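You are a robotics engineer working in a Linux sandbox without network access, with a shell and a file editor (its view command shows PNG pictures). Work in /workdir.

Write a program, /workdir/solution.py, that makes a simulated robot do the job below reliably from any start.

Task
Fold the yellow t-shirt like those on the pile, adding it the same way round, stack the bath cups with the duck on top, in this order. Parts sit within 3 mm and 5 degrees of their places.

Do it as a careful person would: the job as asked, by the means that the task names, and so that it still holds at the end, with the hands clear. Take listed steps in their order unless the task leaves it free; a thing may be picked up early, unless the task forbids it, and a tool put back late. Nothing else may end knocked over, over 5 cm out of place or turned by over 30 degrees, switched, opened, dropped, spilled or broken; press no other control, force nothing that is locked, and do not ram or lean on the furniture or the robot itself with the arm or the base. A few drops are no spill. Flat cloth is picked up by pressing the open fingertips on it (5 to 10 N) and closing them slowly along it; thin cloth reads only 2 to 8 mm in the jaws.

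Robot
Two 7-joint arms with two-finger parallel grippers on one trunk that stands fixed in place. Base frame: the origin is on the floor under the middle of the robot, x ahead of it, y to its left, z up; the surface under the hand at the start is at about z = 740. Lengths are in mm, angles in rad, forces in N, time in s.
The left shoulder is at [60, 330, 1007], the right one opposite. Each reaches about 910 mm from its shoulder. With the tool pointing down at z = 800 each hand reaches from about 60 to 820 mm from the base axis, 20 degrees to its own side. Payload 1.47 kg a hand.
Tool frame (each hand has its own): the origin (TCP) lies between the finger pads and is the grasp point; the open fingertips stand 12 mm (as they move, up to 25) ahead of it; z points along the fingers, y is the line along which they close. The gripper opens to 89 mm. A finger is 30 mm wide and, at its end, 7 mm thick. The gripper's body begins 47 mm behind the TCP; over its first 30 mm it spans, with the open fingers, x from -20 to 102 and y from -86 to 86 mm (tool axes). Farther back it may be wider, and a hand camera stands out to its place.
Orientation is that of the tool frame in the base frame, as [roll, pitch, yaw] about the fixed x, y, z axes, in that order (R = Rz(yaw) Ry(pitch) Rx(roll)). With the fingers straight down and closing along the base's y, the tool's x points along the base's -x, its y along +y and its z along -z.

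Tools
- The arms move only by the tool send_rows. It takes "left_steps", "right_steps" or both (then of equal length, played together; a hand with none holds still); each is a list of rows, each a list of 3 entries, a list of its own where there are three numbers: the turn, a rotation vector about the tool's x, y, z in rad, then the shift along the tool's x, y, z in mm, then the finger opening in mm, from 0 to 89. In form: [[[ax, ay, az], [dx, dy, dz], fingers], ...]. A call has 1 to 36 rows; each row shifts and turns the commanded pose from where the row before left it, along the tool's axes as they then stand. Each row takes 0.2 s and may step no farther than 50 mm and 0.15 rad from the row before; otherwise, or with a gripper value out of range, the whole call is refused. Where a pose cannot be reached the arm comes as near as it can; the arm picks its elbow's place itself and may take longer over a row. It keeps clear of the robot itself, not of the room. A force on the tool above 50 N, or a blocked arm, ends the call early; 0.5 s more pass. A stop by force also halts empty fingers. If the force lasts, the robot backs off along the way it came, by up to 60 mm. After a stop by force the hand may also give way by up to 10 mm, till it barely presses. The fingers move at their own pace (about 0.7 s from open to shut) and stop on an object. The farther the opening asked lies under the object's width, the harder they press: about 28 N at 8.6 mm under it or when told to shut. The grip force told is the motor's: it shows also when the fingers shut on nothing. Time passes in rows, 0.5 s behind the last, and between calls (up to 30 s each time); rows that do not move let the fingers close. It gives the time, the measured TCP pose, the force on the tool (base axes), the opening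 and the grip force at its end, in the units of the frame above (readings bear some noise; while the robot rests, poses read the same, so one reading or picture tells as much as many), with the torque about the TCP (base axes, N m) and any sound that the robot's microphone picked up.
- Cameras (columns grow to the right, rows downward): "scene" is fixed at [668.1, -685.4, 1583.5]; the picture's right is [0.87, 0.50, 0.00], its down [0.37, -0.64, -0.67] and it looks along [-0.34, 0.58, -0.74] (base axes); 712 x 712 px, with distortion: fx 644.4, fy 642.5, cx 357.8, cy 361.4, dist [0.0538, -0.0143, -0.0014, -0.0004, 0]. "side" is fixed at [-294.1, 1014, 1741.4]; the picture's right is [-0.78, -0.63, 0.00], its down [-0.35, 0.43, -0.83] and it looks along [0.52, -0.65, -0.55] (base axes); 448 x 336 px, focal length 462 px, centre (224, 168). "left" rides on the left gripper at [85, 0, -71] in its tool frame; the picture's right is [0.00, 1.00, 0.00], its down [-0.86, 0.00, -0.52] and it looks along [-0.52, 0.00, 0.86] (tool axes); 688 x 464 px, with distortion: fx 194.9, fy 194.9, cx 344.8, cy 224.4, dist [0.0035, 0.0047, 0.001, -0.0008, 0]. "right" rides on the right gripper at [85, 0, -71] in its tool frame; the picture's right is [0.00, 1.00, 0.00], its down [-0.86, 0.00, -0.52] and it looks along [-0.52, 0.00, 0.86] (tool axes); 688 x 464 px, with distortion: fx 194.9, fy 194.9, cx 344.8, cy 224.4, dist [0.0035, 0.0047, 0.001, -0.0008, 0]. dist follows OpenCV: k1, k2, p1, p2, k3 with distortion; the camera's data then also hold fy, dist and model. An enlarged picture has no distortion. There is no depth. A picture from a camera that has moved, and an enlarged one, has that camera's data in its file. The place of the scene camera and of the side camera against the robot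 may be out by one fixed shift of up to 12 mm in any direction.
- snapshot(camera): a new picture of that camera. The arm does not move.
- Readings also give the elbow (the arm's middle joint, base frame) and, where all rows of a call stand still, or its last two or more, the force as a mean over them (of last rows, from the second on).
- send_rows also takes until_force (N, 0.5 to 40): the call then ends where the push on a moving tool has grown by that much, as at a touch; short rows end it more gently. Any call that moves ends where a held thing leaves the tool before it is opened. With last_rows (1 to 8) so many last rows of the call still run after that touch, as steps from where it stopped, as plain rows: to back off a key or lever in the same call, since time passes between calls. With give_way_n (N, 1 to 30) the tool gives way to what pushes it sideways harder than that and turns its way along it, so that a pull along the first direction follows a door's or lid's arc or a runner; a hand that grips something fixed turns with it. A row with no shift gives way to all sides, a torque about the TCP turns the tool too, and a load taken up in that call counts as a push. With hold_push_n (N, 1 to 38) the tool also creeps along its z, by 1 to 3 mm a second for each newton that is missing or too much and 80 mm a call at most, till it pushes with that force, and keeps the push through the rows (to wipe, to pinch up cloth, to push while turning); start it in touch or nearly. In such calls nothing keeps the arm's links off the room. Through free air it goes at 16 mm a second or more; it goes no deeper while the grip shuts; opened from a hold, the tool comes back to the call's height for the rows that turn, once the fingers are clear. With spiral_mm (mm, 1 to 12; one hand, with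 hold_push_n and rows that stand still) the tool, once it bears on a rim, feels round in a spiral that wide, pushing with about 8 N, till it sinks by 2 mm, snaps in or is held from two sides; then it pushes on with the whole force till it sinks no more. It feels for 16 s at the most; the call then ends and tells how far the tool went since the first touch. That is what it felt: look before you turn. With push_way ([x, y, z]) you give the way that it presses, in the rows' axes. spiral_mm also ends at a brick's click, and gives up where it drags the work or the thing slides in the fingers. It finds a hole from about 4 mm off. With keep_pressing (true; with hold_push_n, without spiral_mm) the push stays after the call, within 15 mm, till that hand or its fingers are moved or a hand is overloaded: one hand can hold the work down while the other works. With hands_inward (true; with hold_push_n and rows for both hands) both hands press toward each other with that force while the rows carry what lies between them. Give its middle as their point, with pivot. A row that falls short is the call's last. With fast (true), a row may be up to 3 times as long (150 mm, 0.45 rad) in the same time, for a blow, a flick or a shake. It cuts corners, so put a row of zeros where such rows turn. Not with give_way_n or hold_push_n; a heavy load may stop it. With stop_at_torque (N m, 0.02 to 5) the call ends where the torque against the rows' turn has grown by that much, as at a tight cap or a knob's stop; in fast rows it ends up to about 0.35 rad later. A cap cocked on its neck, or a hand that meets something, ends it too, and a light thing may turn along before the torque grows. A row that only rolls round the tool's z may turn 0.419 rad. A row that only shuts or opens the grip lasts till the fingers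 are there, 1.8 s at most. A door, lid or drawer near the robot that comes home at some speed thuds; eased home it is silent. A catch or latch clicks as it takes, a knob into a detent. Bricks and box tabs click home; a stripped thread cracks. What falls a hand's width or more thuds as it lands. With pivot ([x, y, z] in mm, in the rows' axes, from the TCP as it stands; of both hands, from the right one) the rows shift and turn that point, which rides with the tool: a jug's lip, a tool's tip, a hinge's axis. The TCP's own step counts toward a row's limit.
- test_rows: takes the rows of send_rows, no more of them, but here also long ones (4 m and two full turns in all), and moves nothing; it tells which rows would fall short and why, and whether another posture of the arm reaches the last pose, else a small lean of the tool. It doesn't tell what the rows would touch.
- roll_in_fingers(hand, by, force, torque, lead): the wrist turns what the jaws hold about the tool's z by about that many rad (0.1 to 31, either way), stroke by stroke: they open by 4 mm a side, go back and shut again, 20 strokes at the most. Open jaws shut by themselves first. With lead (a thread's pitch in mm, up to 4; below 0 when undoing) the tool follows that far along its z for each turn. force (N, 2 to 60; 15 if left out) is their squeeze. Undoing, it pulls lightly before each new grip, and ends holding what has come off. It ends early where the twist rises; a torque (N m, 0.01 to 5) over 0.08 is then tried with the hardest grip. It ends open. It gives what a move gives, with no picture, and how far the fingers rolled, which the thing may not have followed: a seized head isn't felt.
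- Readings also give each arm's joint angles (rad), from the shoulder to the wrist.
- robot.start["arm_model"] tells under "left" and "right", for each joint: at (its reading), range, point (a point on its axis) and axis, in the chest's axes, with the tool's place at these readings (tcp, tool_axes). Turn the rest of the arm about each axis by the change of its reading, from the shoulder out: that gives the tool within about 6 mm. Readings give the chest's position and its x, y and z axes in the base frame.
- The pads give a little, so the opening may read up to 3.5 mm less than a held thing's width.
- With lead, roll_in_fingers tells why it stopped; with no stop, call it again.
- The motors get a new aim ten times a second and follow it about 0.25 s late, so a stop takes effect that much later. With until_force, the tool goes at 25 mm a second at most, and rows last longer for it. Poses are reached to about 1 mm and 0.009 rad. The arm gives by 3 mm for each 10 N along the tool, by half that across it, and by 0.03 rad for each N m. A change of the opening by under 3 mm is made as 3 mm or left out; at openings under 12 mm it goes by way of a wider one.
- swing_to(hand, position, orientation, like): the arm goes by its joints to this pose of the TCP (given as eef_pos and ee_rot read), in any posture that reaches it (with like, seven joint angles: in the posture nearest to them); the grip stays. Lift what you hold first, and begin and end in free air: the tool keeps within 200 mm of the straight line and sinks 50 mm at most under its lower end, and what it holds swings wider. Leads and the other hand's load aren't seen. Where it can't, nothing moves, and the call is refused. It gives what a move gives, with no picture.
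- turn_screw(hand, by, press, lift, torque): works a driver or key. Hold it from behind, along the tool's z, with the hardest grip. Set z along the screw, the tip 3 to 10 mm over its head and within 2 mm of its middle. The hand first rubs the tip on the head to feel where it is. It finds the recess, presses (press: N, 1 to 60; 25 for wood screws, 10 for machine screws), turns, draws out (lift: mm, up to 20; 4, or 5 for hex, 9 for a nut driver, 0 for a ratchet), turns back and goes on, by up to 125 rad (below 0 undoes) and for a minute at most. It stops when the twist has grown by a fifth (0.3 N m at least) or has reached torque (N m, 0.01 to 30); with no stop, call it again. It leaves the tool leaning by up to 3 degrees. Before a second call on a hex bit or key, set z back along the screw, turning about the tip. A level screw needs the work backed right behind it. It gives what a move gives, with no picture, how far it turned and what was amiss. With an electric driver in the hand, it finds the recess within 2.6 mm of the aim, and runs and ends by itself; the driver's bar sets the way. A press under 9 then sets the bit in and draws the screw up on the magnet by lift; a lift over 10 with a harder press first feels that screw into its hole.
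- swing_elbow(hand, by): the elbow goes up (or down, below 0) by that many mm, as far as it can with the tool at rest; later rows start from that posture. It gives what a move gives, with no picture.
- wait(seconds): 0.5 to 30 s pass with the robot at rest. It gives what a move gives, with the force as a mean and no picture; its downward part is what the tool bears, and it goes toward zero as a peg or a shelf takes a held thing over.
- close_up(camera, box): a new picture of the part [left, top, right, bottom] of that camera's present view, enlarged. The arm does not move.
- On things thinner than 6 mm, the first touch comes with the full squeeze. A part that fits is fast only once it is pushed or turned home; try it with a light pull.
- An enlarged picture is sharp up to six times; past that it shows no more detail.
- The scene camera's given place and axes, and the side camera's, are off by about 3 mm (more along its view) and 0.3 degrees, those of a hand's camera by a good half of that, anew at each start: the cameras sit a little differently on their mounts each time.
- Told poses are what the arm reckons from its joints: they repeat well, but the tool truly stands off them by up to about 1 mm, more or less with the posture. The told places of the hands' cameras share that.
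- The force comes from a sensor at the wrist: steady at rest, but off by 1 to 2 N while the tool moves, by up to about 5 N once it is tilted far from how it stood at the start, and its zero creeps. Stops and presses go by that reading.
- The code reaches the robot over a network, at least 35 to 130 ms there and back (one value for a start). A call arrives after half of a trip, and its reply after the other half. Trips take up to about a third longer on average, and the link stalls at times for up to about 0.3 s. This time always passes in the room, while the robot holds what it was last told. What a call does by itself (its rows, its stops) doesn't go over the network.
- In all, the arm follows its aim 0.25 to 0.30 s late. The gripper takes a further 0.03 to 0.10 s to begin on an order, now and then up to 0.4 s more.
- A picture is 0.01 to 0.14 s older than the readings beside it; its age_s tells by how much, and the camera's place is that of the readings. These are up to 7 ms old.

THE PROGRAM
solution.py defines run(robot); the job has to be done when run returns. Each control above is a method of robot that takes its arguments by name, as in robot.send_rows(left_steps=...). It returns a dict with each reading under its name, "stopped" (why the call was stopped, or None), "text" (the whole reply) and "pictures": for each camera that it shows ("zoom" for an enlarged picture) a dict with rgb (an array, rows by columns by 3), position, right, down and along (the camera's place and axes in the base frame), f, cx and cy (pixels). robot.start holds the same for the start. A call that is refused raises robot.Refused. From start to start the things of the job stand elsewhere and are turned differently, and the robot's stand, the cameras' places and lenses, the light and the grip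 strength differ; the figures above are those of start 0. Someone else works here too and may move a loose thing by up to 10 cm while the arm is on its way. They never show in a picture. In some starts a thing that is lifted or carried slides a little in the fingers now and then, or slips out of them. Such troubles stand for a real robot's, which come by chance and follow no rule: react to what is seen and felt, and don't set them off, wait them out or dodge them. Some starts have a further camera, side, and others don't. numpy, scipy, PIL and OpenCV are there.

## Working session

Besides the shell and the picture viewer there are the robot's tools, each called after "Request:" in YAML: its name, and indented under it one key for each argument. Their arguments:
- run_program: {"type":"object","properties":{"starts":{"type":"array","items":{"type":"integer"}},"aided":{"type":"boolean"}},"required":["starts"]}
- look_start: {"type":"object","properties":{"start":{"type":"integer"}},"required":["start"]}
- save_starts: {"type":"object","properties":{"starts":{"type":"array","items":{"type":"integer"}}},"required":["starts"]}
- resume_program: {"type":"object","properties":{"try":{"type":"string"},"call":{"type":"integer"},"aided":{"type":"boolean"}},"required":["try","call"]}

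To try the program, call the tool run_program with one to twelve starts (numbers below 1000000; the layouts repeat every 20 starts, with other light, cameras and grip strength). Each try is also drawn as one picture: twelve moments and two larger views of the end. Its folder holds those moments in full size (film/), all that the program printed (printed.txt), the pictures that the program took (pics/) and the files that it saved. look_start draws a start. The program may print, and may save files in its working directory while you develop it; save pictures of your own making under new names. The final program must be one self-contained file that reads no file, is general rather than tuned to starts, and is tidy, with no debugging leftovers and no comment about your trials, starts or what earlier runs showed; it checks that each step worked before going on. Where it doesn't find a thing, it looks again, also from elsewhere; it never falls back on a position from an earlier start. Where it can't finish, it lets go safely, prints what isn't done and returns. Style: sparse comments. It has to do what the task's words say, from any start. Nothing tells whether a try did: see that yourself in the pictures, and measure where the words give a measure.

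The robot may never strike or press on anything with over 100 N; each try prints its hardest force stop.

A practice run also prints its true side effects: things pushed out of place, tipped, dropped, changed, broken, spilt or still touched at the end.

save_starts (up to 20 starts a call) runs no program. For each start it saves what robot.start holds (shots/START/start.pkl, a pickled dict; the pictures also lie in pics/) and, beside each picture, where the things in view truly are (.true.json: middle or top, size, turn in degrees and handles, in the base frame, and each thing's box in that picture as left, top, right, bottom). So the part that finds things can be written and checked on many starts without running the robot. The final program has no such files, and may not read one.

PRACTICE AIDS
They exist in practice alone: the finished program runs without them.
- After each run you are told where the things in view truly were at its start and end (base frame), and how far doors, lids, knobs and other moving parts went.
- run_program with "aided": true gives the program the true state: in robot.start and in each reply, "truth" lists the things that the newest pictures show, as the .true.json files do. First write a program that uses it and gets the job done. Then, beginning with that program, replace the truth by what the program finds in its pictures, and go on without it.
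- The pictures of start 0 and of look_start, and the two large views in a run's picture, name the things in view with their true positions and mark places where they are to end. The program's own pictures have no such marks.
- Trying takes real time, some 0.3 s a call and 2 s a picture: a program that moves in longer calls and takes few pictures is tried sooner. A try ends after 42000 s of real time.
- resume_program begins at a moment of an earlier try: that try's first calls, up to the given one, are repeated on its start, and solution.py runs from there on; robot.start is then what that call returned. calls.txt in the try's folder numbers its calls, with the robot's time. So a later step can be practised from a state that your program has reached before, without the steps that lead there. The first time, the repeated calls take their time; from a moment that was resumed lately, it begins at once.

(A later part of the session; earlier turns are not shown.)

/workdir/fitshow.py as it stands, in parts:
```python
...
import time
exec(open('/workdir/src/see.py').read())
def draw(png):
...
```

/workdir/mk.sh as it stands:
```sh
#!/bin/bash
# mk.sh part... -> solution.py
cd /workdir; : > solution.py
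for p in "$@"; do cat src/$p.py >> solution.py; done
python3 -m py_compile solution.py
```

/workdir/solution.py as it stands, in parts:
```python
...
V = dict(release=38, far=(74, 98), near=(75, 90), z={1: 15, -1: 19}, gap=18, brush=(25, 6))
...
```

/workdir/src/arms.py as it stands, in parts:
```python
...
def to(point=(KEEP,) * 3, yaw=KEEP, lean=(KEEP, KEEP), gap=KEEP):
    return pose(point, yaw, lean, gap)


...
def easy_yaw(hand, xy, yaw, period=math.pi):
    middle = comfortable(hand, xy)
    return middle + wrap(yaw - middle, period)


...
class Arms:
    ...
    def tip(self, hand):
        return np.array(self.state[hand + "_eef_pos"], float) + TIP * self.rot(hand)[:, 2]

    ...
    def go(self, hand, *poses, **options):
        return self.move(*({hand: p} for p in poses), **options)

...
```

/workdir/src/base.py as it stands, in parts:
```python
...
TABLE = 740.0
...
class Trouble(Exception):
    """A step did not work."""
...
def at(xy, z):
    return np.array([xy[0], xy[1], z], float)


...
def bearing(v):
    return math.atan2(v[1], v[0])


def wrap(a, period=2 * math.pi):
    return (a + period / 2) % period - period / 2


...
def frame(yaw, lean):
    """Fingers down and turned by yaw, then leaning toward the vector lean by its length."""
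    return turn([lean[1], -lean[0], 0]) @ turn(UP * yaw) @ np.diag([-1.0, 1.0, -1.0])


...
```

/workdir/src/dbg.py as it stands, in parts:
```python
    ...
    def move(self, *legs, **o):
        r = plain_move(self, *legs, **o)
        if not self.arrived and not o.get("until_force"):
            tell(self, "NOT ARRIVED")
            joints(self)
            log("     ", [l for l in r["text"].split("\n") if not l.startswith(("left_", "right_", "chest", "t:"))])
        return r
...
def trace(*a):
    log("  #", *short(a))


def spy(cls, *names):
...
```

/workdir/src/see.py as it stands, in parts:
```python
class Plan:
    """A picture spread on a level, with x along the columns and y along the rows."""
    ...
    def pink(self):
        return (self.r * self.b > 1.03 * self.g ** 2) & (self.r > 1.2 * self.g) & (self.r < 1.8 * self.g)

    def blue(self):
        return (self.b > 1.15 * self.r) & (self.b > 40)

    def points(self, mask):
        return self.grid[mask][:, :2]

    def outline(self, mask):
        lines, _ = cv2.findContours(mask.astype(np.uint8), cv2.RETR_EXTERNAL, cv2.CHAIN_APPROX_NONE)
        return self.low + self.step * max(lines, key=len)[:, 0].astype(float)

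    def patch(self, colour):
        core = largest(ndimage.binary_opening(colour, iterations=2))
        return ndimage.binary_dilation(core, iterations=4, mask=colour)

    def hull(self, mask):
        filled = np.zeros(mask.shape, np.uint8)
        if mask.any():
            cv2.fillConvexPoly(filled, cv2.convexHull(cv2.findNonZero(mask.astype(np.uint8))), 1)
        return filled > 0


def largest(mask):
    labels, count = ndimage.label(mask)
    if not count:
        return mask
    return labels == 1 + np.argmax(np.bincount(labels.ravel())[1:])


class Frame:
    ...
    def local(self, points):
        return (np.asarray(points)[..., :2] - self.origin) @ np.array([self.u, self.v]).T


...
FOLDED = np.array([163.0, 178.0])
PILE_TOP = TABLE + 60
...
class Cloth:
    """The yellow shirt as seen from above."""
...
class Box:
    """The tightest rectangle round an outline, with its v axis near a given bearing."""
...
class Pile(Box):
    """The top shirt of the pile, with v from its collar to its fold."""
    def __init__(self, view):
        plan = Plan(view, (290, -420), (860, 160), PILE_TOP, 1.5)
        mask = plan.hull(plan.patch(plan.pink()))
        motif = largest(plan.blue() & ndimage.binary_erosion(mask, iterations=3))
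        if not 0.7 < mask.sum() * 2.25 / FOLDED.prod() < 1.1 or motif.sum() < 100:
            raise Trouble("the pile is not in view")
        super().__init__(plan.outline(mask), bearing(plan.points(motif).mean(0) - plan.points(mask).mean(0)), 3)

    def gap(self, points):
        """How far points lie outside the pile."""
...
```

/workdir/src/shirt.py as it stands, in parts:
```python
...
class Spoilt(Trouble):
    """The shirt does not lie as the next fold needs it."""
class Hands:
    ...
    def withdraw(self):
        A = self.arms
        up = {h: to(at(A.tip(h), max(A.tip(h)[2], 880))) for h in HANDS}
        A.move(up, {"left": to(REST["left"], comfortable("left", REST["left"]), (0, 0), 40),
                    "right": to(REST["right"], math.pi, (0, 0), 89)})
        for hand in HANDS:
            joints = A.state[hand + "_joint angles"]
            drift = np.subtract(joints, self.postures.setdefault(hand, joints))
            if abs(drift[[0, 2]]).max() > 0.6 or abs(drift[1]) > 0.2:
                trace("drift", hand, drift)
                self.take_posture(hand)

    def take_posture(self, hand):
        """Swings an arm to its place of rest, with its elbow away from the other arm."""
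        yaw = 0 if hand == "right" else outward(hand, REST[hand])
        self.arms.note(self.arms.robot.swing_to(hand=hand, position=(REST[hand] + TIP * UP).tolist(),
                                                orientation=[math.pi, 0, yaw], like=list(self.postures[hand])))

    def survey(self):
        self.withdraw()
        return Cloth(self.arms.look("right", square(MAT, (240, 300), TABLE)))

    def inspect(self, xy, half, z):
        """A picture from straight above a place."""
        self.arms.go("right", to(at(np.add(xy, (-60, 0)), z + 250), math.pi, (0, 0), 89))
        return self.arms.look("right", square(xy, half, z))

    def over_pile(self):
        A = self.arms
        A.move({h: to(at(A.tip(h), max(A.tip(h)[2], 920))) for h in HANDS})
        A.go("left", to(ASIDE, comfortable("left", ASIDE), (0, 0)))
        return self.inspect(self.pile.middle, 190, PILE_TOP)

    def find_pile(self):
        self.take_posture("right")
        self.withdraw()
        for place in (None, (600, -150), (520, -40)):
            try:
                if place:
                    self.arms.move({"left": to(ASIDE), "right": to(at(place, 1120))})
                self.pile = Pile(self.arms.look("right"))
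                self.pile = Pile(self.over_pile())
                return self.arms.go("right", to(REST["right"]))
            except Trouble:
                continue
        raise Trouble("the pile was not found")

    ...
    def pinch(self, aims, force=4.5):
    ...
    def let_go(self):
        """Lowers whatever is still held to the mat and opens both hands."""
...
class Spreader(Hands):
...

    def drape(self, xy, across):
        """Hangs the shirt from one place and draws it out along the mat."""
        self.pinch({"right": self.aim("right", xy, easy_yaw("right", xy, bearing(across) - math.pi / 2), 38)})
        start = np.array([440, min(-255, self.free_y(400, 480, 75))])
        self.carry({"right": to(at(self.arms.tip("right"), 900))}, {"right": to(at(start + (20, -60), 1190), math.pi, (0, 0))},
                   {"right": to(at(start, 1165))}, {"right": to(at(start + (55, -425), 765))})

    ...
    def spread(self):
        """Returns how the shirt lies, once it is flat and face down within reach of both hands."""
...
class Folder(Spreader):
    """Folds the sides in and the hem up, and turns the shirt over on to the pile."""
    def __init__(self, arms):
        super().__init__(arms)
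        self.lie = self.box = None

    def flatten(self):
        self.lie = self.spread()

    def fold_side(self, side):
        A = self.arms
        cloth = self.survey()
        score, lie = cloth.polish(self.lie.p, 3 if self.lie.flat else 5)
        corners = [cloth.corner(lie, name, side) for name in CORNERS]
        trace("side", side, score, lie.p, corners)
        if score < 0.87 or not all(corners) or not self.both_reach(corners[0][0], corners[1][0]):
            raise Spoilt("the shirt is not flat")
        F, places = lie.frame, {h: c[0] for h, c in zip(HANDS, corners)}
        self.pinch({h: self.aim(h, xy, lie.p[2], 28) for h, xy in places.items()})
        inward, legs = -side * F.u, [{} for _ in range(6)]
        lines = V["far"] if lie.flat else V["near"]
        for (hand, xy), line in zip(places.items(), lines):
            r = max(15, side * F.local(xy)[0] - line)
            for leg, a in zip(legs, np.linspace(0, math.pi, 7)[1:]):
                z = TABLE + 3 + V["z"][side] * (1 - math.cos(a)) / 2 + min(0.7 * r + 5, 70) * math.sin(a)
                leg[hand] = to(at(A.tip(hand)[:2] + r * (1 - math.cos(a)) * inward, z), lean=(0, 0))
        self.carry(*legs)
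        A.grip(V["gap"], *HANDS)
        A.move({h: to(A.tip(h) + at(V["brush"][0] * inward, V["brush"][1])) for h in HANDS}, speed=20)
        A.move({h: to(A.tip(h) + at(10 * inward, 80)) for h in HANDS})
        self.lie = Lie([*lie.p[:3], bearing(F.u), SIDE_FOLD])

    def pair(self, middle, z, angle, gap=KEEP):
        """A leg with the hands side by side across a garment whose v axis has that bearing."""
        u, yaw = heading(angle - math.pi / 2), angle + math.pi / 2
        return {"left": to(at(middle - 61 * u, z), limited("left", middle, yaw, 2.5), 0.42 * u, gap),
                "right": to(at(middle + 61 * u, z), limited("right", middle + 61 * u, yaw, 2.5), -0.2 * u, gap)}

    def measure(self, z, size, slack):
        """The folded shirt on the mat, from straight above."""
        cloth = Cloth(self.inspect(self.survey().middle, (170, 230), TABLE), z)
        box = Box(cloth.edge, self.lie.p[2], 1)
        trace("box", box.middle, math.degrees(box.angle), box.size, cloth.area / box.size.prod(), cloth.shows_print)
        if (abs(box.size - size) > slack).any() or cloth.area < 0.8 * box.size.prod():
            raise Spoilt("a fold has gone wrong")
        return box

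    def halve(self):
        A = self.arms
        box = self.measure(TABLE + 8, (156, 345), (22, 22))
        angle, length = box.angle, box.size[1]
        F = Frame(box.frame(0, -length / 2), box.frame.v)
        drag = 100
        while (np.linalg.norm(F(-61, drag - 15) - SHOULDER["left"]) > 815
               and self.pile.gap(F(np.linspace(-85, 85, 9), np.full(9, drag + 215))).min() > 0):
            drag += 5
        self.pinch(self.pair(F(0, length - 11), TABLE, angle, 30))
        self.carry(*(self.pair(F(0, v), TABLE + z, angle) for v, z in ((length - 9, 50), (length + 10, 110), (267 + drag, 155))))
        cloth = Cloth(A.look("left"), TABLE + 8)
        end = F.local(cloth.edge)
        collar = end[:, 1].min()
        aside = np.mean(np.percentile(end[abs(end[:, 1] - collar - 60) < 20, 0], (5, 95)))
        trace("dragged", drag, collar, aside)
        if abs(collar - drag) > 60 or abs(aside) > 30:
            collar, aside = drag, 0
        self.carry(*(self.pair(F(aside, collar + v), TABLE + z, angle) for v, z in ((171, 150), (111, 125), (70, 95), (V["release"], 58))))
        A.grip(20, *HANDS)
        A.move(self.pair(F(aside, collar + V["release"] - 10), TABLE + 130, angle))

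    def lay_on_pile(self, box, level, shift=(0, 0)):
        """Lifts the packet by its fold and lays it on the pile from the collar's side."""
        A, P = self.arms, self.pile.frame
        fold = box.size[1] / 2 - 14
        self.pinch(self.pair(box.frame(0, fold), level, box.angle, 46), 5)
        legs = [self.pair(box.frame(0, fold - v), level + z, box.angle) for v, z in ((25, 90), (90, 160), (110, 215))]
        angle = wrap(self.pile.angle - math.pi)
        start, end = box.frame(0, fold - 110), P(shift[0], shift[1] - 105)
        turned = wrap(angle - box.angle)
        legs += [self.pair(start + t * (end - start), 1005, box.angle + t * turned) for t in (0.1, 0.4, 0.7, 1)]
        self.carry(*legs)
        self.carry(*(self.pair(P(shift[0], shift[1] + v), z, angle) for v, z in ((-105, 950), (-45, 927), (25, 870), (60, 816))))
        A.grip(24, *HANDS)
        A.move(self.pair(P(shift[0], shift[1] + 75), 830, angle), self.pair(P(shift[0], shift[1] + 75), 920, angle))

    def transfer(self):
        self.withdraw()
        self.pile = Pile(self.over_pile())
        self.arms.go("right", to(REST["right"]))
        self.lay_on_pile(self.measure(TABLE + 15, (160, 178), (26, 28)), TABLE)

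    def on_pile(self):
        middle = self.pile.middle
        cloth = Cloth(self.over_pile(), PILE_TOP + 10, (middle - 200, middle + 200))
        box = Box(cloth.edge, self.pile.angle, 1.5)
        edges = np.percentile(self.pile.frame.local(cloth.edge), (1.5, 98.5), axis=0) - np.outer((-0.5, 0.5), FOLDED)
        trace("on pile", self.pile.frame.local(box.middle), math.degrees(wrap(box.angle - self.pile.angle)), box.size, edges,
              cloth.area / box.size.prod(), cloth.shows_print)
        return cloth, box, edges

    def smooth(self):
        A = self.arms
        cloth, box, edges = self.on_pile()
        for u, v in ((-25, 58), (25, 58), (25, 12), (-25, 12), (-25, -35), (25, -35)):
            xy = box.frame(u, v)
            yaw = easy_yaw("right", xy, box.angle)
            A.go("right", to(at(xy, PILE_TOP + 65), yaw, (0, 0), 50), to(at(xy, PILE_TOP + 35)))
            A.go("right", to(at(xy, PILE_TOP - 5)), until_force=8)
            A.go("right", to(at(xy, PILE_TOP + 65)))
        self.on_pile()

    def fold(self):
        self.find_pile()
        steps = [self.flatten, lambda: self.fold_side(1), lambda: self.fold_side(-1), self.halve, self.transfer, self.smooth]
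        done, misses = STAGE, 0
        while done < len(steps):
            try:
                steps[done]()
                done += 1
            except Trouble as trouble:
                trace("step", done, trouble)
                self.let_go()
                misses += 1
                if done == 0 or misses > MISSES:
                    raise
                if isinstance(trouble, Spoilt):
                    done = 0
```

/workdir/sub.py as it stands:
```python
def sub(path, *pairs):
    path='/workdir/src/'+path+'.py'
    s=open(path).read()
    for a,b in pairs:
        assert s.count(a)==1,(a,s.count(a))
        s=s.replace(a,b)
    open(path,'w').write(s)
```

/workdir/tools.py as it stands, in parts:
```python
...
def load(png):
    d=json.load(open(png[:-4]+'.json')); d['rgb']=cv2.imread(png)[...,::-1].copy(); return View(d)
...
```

View /workdir/v/a.jpg

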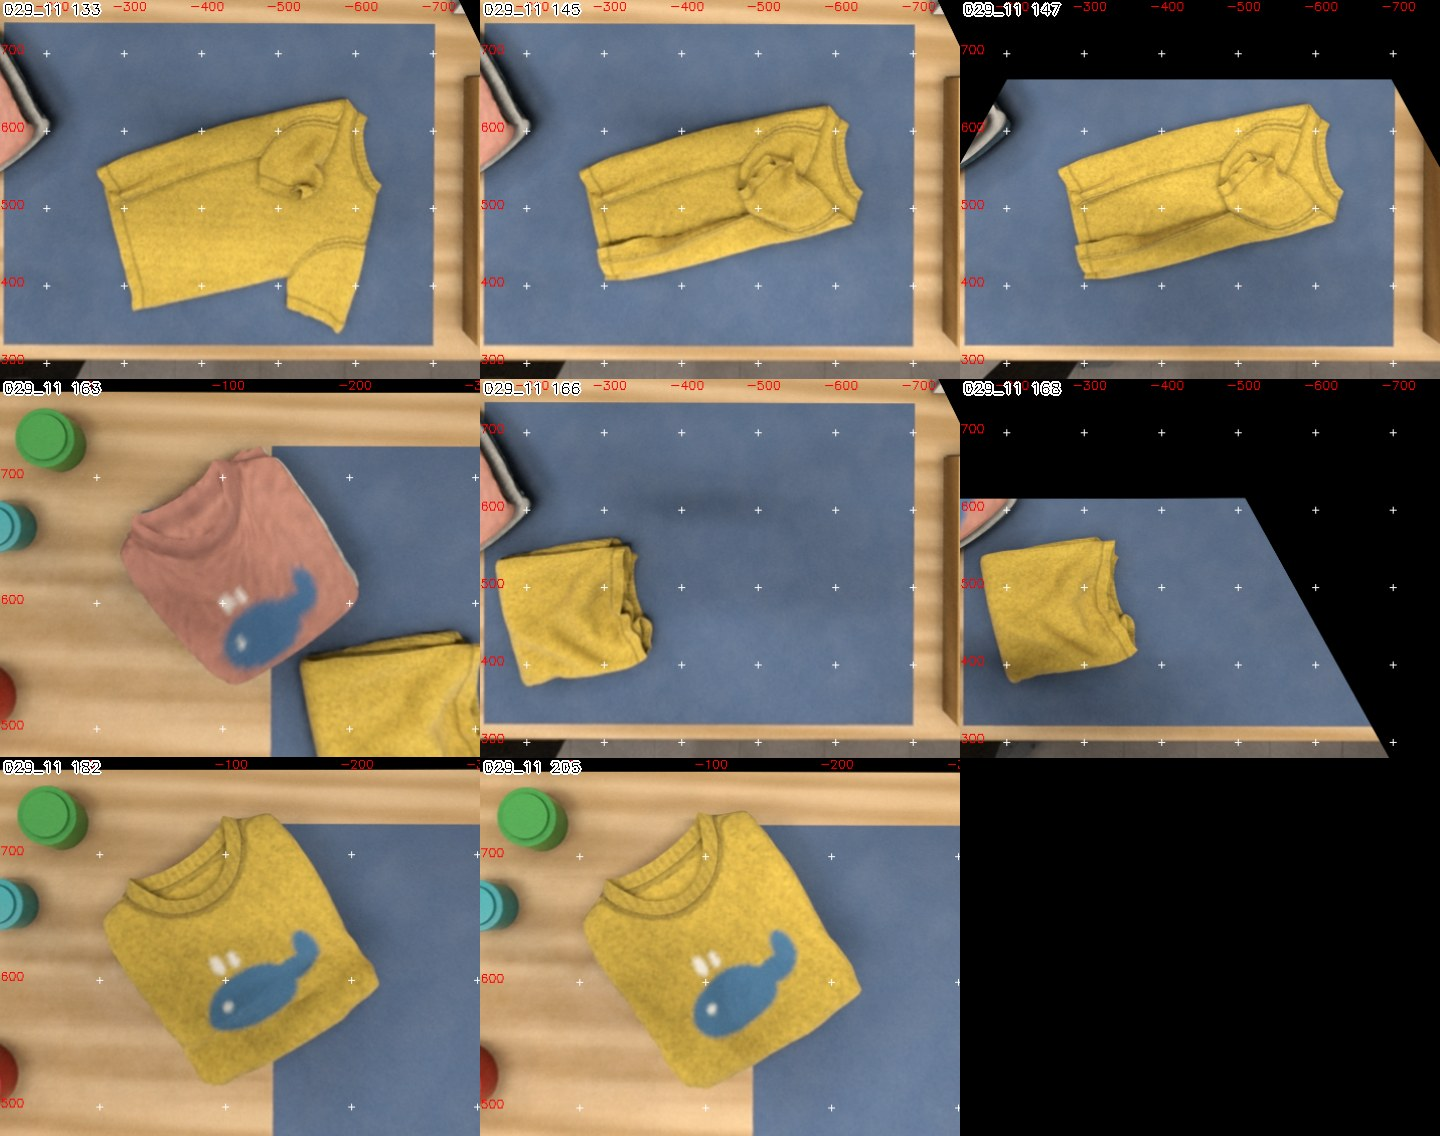

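```bash
cd /workdir && cat > /tmp/t.py <<'EOF'
import sys; sys.path.insert(0,'/workdir')
from tools import *
exec(open('/workdir/src/see.py').read())
for run,a,b in (('025_start11',149,192),('028_start11',163,205),('029_start11',163,205),('029_start11',163,182)):
    f=lambda n: load(glob.glob(f'/workdir/runs/{run}/pics/{n}_*.png')[0])
    pile=Pile(f(a)); m=pile.middle
    plan = Plan(f(a), (290, -420), (860, 160), PILE_TOP, 1.5)
    mask = plan.hull(plan.patch(plan.pink())); motif = largest(plan.blue() & ndimage.binary_erosion(mask, iterations=3))
    print(run,'pink whale',pile.frame.local(plan.points(motif).mean(0)), motif.sum()*2.25, pile.size, np.ptp(pile.frame.local(plan.outline(mask)),axis=0))
    c=Cloth(f(b),PILE_TOP+10,(m-200,m+200))
    e=pile.frame.local(c.edge)
    for trim in (3,8,12):
        box=Box(c.edge,pile.angle,trim)
        l=box.frame.local(c.edge)
        print('  ',trim,box.size, round(math.degrees(wrap(box.angle-pile.angle)),1),'out',(-l.min(0)-box.size/2),(l.max(0)-box.size/2),'fill',round(c.area/box.size.prod(),2))
    print('   off',e.min(0)+FOLDED/2,e.max(0)-FOLDED/2,'whale',pile.frame.local(c.plan.points(c.motif).mean(0)),c.motif.sum()*4)
EOF
python3 /tmp/t.py; sed -n 1,400p src/toys.py
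```

```text
025_start11 pink whale [ 4.8 54.4] 2826.0 [154.4 167.5] [156.1 168.9]
   3 [166.3 195.7] -5.2 out [0.6 5.2] [3.3 0.9] fill 0.89
   8 [158.1 192. ] -5.7 out [1.1 8.4] [10.6  2.1] fill 0.95
   12 [156.8 183.2] 2.3 out [ 8.5 10.8] [14.3  5.1] fill 1.01
   off [ -4.9 -14.1] [8.9 6.4] whale [-10.6  33.9] 2488
028_start11 pink whale [ 6.3 54.1] 2839.5 [154.6 167.2] [156.  168.1]
   3 [187.7 181.6] 0.0 out [2.9 4.4] [2.2 1.3] fill 0.91
   8 [182.9 175.6] 2.3 out [7.8 5.8] [3.7 4.3] fill 0.96
   12 [174.  175.1] -2.3 out [10.4 10.3] [6.3 5.3] fill 1.01
   off [-17.    5.5] [12.7 14.7] whale [-10.9  85.5] 1820
029_start11 pink whale [ 4.7 54.3] 2835.0 [155.  167.7] [156.  169.3]
   3 [165.1 184.6] -0.6 out [1.  4.8] [1.  1.6] fill 0.95
   8 [162.9 179.7] -1.1 out [2.1 8.9] [2.5 2.7] fill 0.99
   12 [161.4 177.2] -1.1 out [ 2.9 10.5] [3.2 3.6] fill 1.01
   off [ 1.1 -8.1] [5.  4.7] whale [ 4.5 39.6] 2508
029_start11 pink whale [ 4.7 54.3] 2835.0 [155.  167.7] [156.  169.3]
   3 [167.3 178.7] -0.6 out [1.  3.6] [1.1 0.9] fill 0.94
   8 [164.7 174.2] -1.1 out [2.2 7.7] [2.8 1.6] fill 0.98
   12 [161.9 171. ] -0.6 out [3.8 8.9] [3.8 3.3] fill 1.01
   off [-0.6 -2.5] [5.6 2.5] whale [ 4.7 38. ] 2352


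TOY_AREA = np.array([(300, -110), (860, 300)])
LOOKOUTS = [pose((560, 200, 1000), 1.5 * math.pi, (0, -0.3)), pose((640, 130, 1040), math.pi),
            pose((470, 60, 1010), 0.5 * math.pi, (0, 0.2)), pose((400, 200, 1000), 1.25 * math.pi, (0.3, -0.3))]
HOLD = 8.0
CAMERA_BIAS = 0.7


def hand_clearance(points, s):
    """The least distance from points to the hand, taken as a few boxes behind its fingertips."""
    half = s[6] / 2
    boxes = np.array([((-15, -half - 12, -35), (15, half + 12, 0)), ((-18, -half - 30, -72), (18, half + 30, -35)),
                      ((-22, -57 - half * 0.66, -110), (22, 57 + half * 0.66, -72)), ((0, -30, -140), (108, 30, -68)),
                      ((-64, -45, -260), (64, 45, -102))])
    local = ((points - s[:3]) @ frame(s[3], s[4:6]))[:, None]
    out = np.maximum(boxes[:, 0] - local, local - boxes[:, 1])
    return (np.linalg.norm(np.maximum(out, 0), axis=-1) + np.minimum(out.max(-1), 0)).min()


class Stacker:
    """Stacks the cups by size on the largest, with the duck on top."""

    def __init__(self, arms, pile):
        self.arms, self.pile = arms, pile
        self.cast, self.places, self.tower, self.axis = 0, {}, None, None
        self.level = 1
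        self.taken_from = None
        self.random = np.random.default_rng(2)

    def top(self):
        return TABLE + PITCH * self.level + 3

    def travel(self, goal, z=0):
        A = self.arms
        z = max(z or PILE_TOP + 75, self.top() + (26 if self.taken_from is not None else 55))
        over = goal.copy()
        over[2] = max(z, goal[2])
        A.go("left", to(at(A.tip("left"), max(z, A.tip("left")[2]))), over, goal)
        if not A.arrived:
            raise Trouble("the left hand did not get there: %s" % (A.state["stopped"] or "out of reach"))

    def spot(self, view, toy, z, hidden):
        """Where the toy's colour lies at that height, if anywhere."""
        plan = Plan(view, *TOY_AREA, z, 2.0)
        seen = view.sample(plan.grid, (coloured(view, toy, self.cast) & ~hidden).astype(np.float32))
        disc = cv2.getStructuringElement(cv2.MORPH_ELLIPSE, (int(toy.radius + 3) | 1,) * 2).astype(np.float32)
        share = cv2.GaussianBlur(cv2.filter2D(seen, -1, disc / disc.sum(), borderType=cv2.BORDER_CONSTANT), (0, 0), 2)
        return plan.points(share > share.max() - 0.04).mean(0) if share.max() > 0.42 else None

    def survey(self, wanted, first):
        """Finds the tower and the loose toys, looking from one place after another."""
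        self.places = {}
        for i in range(len(LOOKOUTS)):
            self.travel(np.r_[LOOKOUTS[(first + i) % len(LOOKOUTS)][:6], 89])
            view = self.arms.look("left", square(TOY_AREA.mean(0), np.ptp(TOY_AREA, axis=0) / 2, TABLE))
            wood = view.sample(Plan(view, (330, 60), (800, 260), TABLE, 10).grid, chroma(view)).reshape(-1, 2)
            self.cast = np.median(wood[wood.any(1)], 0) - WOOD
            hidden = silhouette(view, self.pile.solid())
            for toy in CUPS[self.level - 1:] + [DUCK]:
                xy = self.spot(view, toy, self.top() - 15 if toy is CUPS[self.level - 1] else TABLE + 17, hidden)
                if xy is not None:
                    self.places.setdefault(toy, xy)
            trace("survey", {t.name: p for t, p in self.places.items()})
            if len(self.places) == len(CUPS) - self.level + 2:
                break
        for toy in (CUPS[self.level - 1], wanted):
            if toy not in self.places:
                raise Trouble("the %s is not in view" % toy.name)
        seen = self.places.pop(CUPS[self.level - 1])
        if self.tower is None or np.linalg.norm(seen - self.tower) > 12:
            self.tower = seen

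    def obstacles(self, toy, foot):
        tower = [circle(cup.radius, TABLE + PITCH * i + z, 16) + at(self.tower, 0)
                 for i, cup in enumerate(CUPS[:self.level]) for z in (15, 33)]
        others = [circle(t.radius + (6 if t is DUCK else 2), TABLE + z, 16) + at(xy, 0)
                  for t, xy in self.places.items() if t is not toy for z in (15, t.height)]
        return np.vstack([self.pile.solid(), *others, *(tower if foot[2] < TABLE + 15 else [])])

    def grasp(self, toy, foot, facing=None, luck=0):
        """The pose for taking the toy that keeps best clear of everything else."""
        points, found = self.obstacles(toy, foot), []
        for off in np.arange(-2.5, 2.51, 0.125):
            yaw = comfortable("left", foot) + off
            askew = 0 if facing is None else abs(wrap(yaw - facing, math.pi))
            for lean in (0, 0.15, 0.3, 0.45, 0.6, 0.8, -0.15, -0.3):
                s = pose(foot + HOLD * UP, yaw, -lean * heading(yaw), 2 * toy.radius + 16 + 10 * askew)
                if askew < 0.65 and np.allclose(within_reach("left", s), s):
                    room = min(hand_clearance(points, s), 15)
                    found.append((room - 9 * abs(lean) - 0.8 * abs(off) - 14 * askew + luck * self.random.random(), room, s))
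        if not found or max(found, key=lambda f: f[0])[1] < -3:
            raise Trouble("there is no room to take the %s" % toy.name)
        trace("grasp", max(found, key=lambda f: f[0]))
        return max(found, key=lambda f: f[0])[2]

    def measure(self, toy, foot, held=False, span=14):
        """The middle of the toy's underside near that place, and the duck's heading or a held cup's tilt."""
        A = self.arms
        view = A.look("left", np.vstack([circle(toy.radius + 14, z) + foot for z in (-5, toy.height + 3)]))
        R = A.rot("left")
        if toy is DUCK:
            free = np.diag([1, 1, 1, 0.04])[[0, 1, 2, 3] if held else [0, 1, 3]]
            foot, angle, match = fit_duck(view, self.cast, foot, None, free)
            good = match > 0.72
        else:
            foot, angle, match = fit_cup(view, toy, foot, 10 if held else span, R[:, 1] if held else None)
            good = match > 1.8
        trace("measure", toy.name, held, foot.round(1).astype(str), angle, match)
        if not good:
            raise Trouble("the %s is not as expected" % toy.name)
        return foot, angle

    def check_hold(self, toy):
        A = self.arms
        if A.state["left_grasp_force"] < 3 or abs(A.opening("left") - 2 * toy.radius - 1) > 4.5:
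            self.taken_from = None
            raise Trouble("the %s is not in the fingers" % toy.name)

    def pick(self, toy, foot, luck):
        A, level = self.arms, foot[2]
        s = self.grasp(toy, foot, None, luck)
        self.travel(s + np.r_[0, 0, toy.height + 20, np.zeros(4)])
        foot, angle = self.measure(toy, foot)
        if toy is DUCK:
            s = self.grasp(toy, at(foot, level), angle, luck)
            self.travel(s + np.r_[0, 0, toy.height + 20, np.zeros(4)])
            foot, angle = self.measure(toy, foot)
        A.go("left", to(at(foot, level + toy.height + 8)))
        A.go("left", to(at(foot, level + HOLD)), until_force=5)
        if A.state["stopped"]:
            raise Trouble("something is under the fingers")
        A.grip(2 * toy.radius - 6, "left", rows=2)
        self.taken_from = A.pose("left")
        self.check_hold(toy)

    def place(self, toy):
        """Sets the held toy on the tower; returns where it is if it does not sit right."""
        A, under = self.arms, CUPS[self.level - 1]
        start = A.pose("left")
        yaw = comfortable("left", self.tower) - 0.5
        lean = start[4:6] @ heading(start[3]) * heading(yaw)
        hover = self.tower + 64 * heading(yaw)
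        low = self.pile.gap(np.linspace(start[:2], hover, 12)).min() > 50
        for offsets in ([(0, 0), (1.3, 0), (-1.3, 0)], [(0, 0), (0, 1.3), (0, -1.3)], [(0, 0), (2.2, 0), (-2.2, 0)]):
            self.travel(to(at(hover, self.top() + 28), yaw, lean), TABLE + 62 if low else 0)
            self.check_hold(toy)
            base, _ = self.measure(under, at(self.tower, self.top() - 33))
            self.tower, error = base[:2], base[2] - (self.top() - 33)
            if abs(error) > 6:
                raise Trouble("the tower is not as it was")
            foot, angle = self.measure(toy, A.tip("left") + (error - HOLD) * UP, held=True)
            if toy is not DUCK and abs(angle) > 0.07:
                raise Trouble("the %s has turned in the fingers" % toy.name)
            if self.axis is None or np.linalg.norm(self.axis - self.tower) > 5:
                self.axis = self.tower
            seat = base + (33 if toy is DUCK else PITCH) * UP
            back = self.axis - self.tower
            back = unit(back) * min(np.linalg.norm(back), 1.5 if toy is DUCK else 0.8)
            goal = A.tip("left") + seat - foot + at(back - CAMERA_BIAS * heading(yaw), 0)
            for offset in offsets:
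                aim = goal + at(Frame((0, 0), heading(yaw))(*offset[::-1]), 0)
                A.go("left", to(at(aim, max(A.tip("left")[2], aim[2] + 8))), to(aim + 8 * UP), speed=30)
                A.go("left", to(aim - (7 if toy is DUCK else 4) * UP), until_force=4, speed=3)
                self.check_hold(toy)
                trace("seat", A.tip("left") - goal, A.state["stopped"] is not None)
                if A.tip("left")[2] < goal[2] + (1.3 if toy is not DUCK else 5):
                    return self.release(toy, seat)
                A.go("left", to(A.tip("left") + 8 * UP))
        raise Trouble("the %s does not go on" % toy.name)

    def release(self, toy, seat):
        A = self.arms
        A.grip(2 * toy.radius + 18, "left", rows=2)
        self.taken_from = None
        A.go("left", to(A.tip("left") + (toy.height + 20) * UP), speed=30)
        foot, _ = self.measure(toy, seat, span=7)
        trace("off", foot - seat)
        if np.linalg.norm((foot - seat)[:2]) > 2.5 or foot[2] - seat[2] > 1.6:
            return at(foot, self.top() - (0 if toy is DUCK else 3))
        return None

    def let_go(self):
        """Puts a held toy back on the table where it was found, and opens the hand."""
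        A = self.arms
        if self.taken_from is not None:
            s = self.taken_from.copy()
            if s[2] > TABLE + 20:
                s[:2] = self.free_place()
                s[2] = TABLE + HOLD
            try:
                self.travel(s + np.r_[0, 0, 45, np.zeros(4)])
                A.go("left", to(s[:3] - 3 * UP), until_force=4)
            except Trouble:
                pass
            self.taken_from = None
        A.grip(min(89, max(A.jaws["left"], A.opening("left") + 16)), "left", rows=2)

    def free_place(self):
        spots = np.array([(x, y) for x in range(370, 660, 20) for y in range(60, 230, 20)], float)
        room = [self.pile.gap(spots) + 30, np.linalg.norm(spots - self.tower, axis=1) - 40]
        return spots[np.argmax(np.min(room + [np.linalg.norm(spots - xy, axis=1) for xy in self.places.values()], 0))]

    def add(self, toy):
        astray, last = None, None
        for attempt in range(7):
            try:
                if astray is None:
                    self.survey(toy, attempt // 2)
                self.pick(toy, at(self.places[toy], TABLE) if astray is None else astray, 2.0 * attempt)
                astray = self.place(toy)
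                if astray is None:
                    return
            except Trouble as trouble:
                trace("trouble", trouble)
                astray, last = None, trouble
                self.let_go()
        raise Trouble("the %s is not on the tower (%s)" % (toy.name, last or "it does not sit right"))

    def build(self):
        for cup in CUPS[1:]:
            self.add(cup)
            self.level += 1
        self.add(DUCK)
```

```bash
cd /workdir && cat > /tmp/p.py <<'EOF'
from sub import sub
sub('shirt',
('lines = V["far"] if lie.flat else V["near"]','lines, rise = ((72, 98), 15) if side > 0 else ((75, 90), 19)'),
('V["z"][side]','rise'),
('V["gap"]','18'),
('at(V["brush"][0] * inward, V["brush"][1])','at(25 * inward, 6)'),
('(V["release"], 58)','(38, 58)'),
('collar + V["release"] - 10','collar + 28'),
('F(-61, drag - 15)','F(-61, drag + 35)'),
('''    def drape(self, xy, across):
        """Hangs the shirt from one place and draws it out along the mat."""
        self.pinch({"right": self.aim("right", xy, easy_yaw("right", xy, bearing(across) - math.pi / 2), 38)})
''','''    def drape(self, xy, across, height=0):
        """Hangs the shirt from one place and draws it out along the mat."""
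        aim = self.aim("right", xy, easy_yaw("right", xy, bearing(across) - math.pi / 2), 38)
        self.pinch({"right": aim + np.r_[0, 0, height, np.zeros(4)]})
'''),
('''{"right": to(at(self.arms.tip("right"), 900))}''','''{"right": to(at(self.arms.tip("right"), 900 + 3 * height))}'''),
('''        self.lie = self.box = None

    def flatten(self):
        self.lie = self.spread()
''','''        self.lie, self.lays = None, 0

    def take_back(self):
        """Fetches the shirt to the mat if it lies on the pile."""
        for _ in range(4):
            self.withdraw()
            try:
                cloth = self.on_pile()
            except Trouble:
                return
            inside = cloth.plan.points(ndimage.binary_erosion(cloth.mask, iterations=6))
            inside = inside[(abs(self.pile.frame.local(inside)) < FOLDED / 2 - 25).all(1)]
            if not len(inside):
                return
            try:
                self.drape(inside[np.argmax(inside @ (-1, -1))], self.pile.frame.v, PILE_TOP + 12 - TABLE)
            except Trouble as trouble:
                trace("trouble", trouble)
            self.let_go()

    def flatten(self):
        if self.lays:
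            self.take_back()
        self.find_pile()
        self.lie = self.spread()
'''),
('''    def measure(self, z, size, slack):
        """The folded shirt on the mat, from straight above."""
        cloth = Cloth(self.inspect(self.survey().middle, (170, 230), TABLE), z)
        box = Box(cloth.edge, self.lie.p[2], 1)
        trace("box", box.middle, math.degrees(box.angle), box.size, cloth.area / box.size.prod(), cloth.shows_print)
        if (abs(box.size - size) > slack).any() or cloth.area < 0.8 * box.size.prod():
            raise Spoilt("a fold has gone wrong")
        return box
''','''    def measure(self, z, size, slack):
        """The folded shirt on the mat, from straight above."""
        cloth = Cloth(self.inspect(self.survey().middle, (170, 230), TABLE), z, ((270, -742), (800, -40)))
        box = Box(cloth.edge, self.lie.p[2], 1)
        trace("box", box.middle, math.degrees(box.angle), box.size, cloth.area / box.size.prod(), cloth.shows_print)
        if (abs(box.size - size) > slack).any() or cloth.area < 0.8 * box.size.prod():
            raise Spoilt("a fold has gone wrong")
        return box
'''),
('(156, 345), (22, 22)','(161, 345), (22, 22)'),
('''    def lay_on_pile(self, box, level, shift=(0, 0)):
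        """Lifts the packet by its fold and lays it on the pile from the collar's side."""
        A, P = self.arms, self.pile.frame
        fold = box.size[1] / 2 - 14
        self.pinch(self.pair(box.frame(0, fold), level, box.angle, 46), 5)
        legs = [self.pair(box.frame(0, fold - v), level + z, box.angle) for v, z in ((25, 90), (90, 160), (110, 215))]
        angle = wrap(self.pile.angle - math.pi)
        start, end = box.frame(0, fold - 110), P(shift[0], shift[1] - 105)
''','''    def transfer(self):
        """Lifts the packet by its fold and lays it on the pile from the collar's side."""
        self.find_pile()
        box = self.measure(TABLE + 15, (160, 178), (26, 28))
        A, P = self.arms, self.pile.frame
        fold = box.size[1] / 2 - 14
        self.pinch(self.pair(box.frame(0, fold), TABLE, box.angle, 46), 5)
        self.lays += 1
        legs = [self.pair(box.frame(0, fold - v), TABLE + z, box.angle) for v, z in ((25, 90), (90, 160), (110, 215))]
        angle = wrap(self.pile.angle - math.pi)
        start, end = box.frame(0, fold - 110), P(0, -105)
'''),
('self.pair(P(shift[0], shift[1] + v), z, angle)','self.pair(P(0, v), z, angle)'),
('A.move(self.pair(P(shift[0], shift[1] + 75), 830, angle), self.pair(P(shift[0], shift[1] + 75), 920, angle))','A.move(self.pair(P(0, 75), 830, angle), self.pair(P(0, 75), 920, angle))'),
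('''        self.take_posture("right")
        self.withdraw()
        for place''','''        if self.pile is None:
            self.take_posture("right")
        self.withdraw()
        for place'''),
('abs(drift[1]) > 0.2','abs(drift[1]) > 0.3'),
)
s=open('/workdir/src/shirt.py').read()
i=s.index('''    def transfer(self):
        self.withdraw()''')
s=s[:i]+'''    def on_pile(self):
        return Cloth(self.over_pile(), PILE_TOP + 10, (self.pile.middle - 200, self.pile.middle + 200))

    def check_neat(self, lenience):
        """Compares the shirt on the pile with the one under it."""
        cloth, P = self.on_pile(), self.pile.frame
        if not cloth.shows_print:
            raise Spoilt("the shirt does not lie face up on the pile")
        edge, box = P.local(cloth.edge), Box(cloth.edge, self.pile.angle, 8)
        low, high = edge.min(0) + FOLDED / 2, edge.max(0) - FOLDED / 2
        out = (abs(box.frame.local(cloth.edge)) - box.size / 2).max()
        motif = P.local(cloth.plan.points(cloth.motif).mean(0)) - self.pile.motif - (P.local(box.middle)[0], low[1])
        bare = cloth.plan.patch(cloth.plan.pink()).sum() * 4.0
        trace("on pile", low, high, "out", out, "motif", motif, "fill", cloth.area / box.size.prod(), bare, math.degrees(wrap(box.angle - self.pile.angle)))
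        if (abs(np.r_[low, high, high - low]).max() > 21 + lenience or out > 12 + lenience or abs(motif).max() > 14 + lenience
                or cloth.area < 0.92 * box.size.prod() or bare > 6000):
            raise Spoilt("the shirt does not lie neatly on the pile")
        return box

    def smooth(self):
        A = self.arms
        box = self.check_neat(LOOSE)
        for u, v in ((-25, 58), (25, 58), (25, 12), (-25, 12), (-25, -35), (25, -35)):
            xy = box.frame(u, v)
            yaw = easy_yaw("right", xy, box.angle)
            A.go("right", to(at(xy, PILE_TOP + 65), yaw, (0, 0), 50), to(at(xy, PILE_TOP + 35)))
            A.go("right", to(at(xy, PILE_TOP - 5)), until_force=8)
            A.go("right", to(at(xy, PILE_TOP + 65)))
        self.check_neat(min(3, self.lays - 1))

    def fold(self):
        steps = [self.flatten, lambda: self.fold_side(1), lambda: self.fold_side(-1), self.halve, self.transfer, self.smooth]
        done, misses, missed = 0, 0, None
        while done < len(steps):
            try:
                steps[done]()
                done += 1
            except Trouble as trouble:
                trace("step", done, trouble)
                misses += 1
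                if done == 0 or misses > MISSES:
                    raise
                self.let_go()
                done, missed = (0, None) if isinstance(trouble, Spoilt) or missed == done else (done, done)
'''.replace('LOOSE','12')
open('/workdir/src/shirt.py','w').write(s)
sub('see',('''mean(0)), 3)
''','''mean(0)), 3)
        self.motif = self.frame.local(plan.points(motif).mean(0))
'''))
EOF
python3 /tmp/p.py; cat > src/e.py <<'EOF'


ROUNDS, MISSES = 10, 1
spy(Hands, "pinch")
spy(Spreader, "lay_out")
_flatten = Folder.flatten
def flatten(self):
    if self.lays:
        raise Trouble("practice stop")
    _flatten(self)
Folder.flatten = flatten
EOF
./mk.sh base arms see toysee dbg shirt toys main f e
```

```text
(no output)
```

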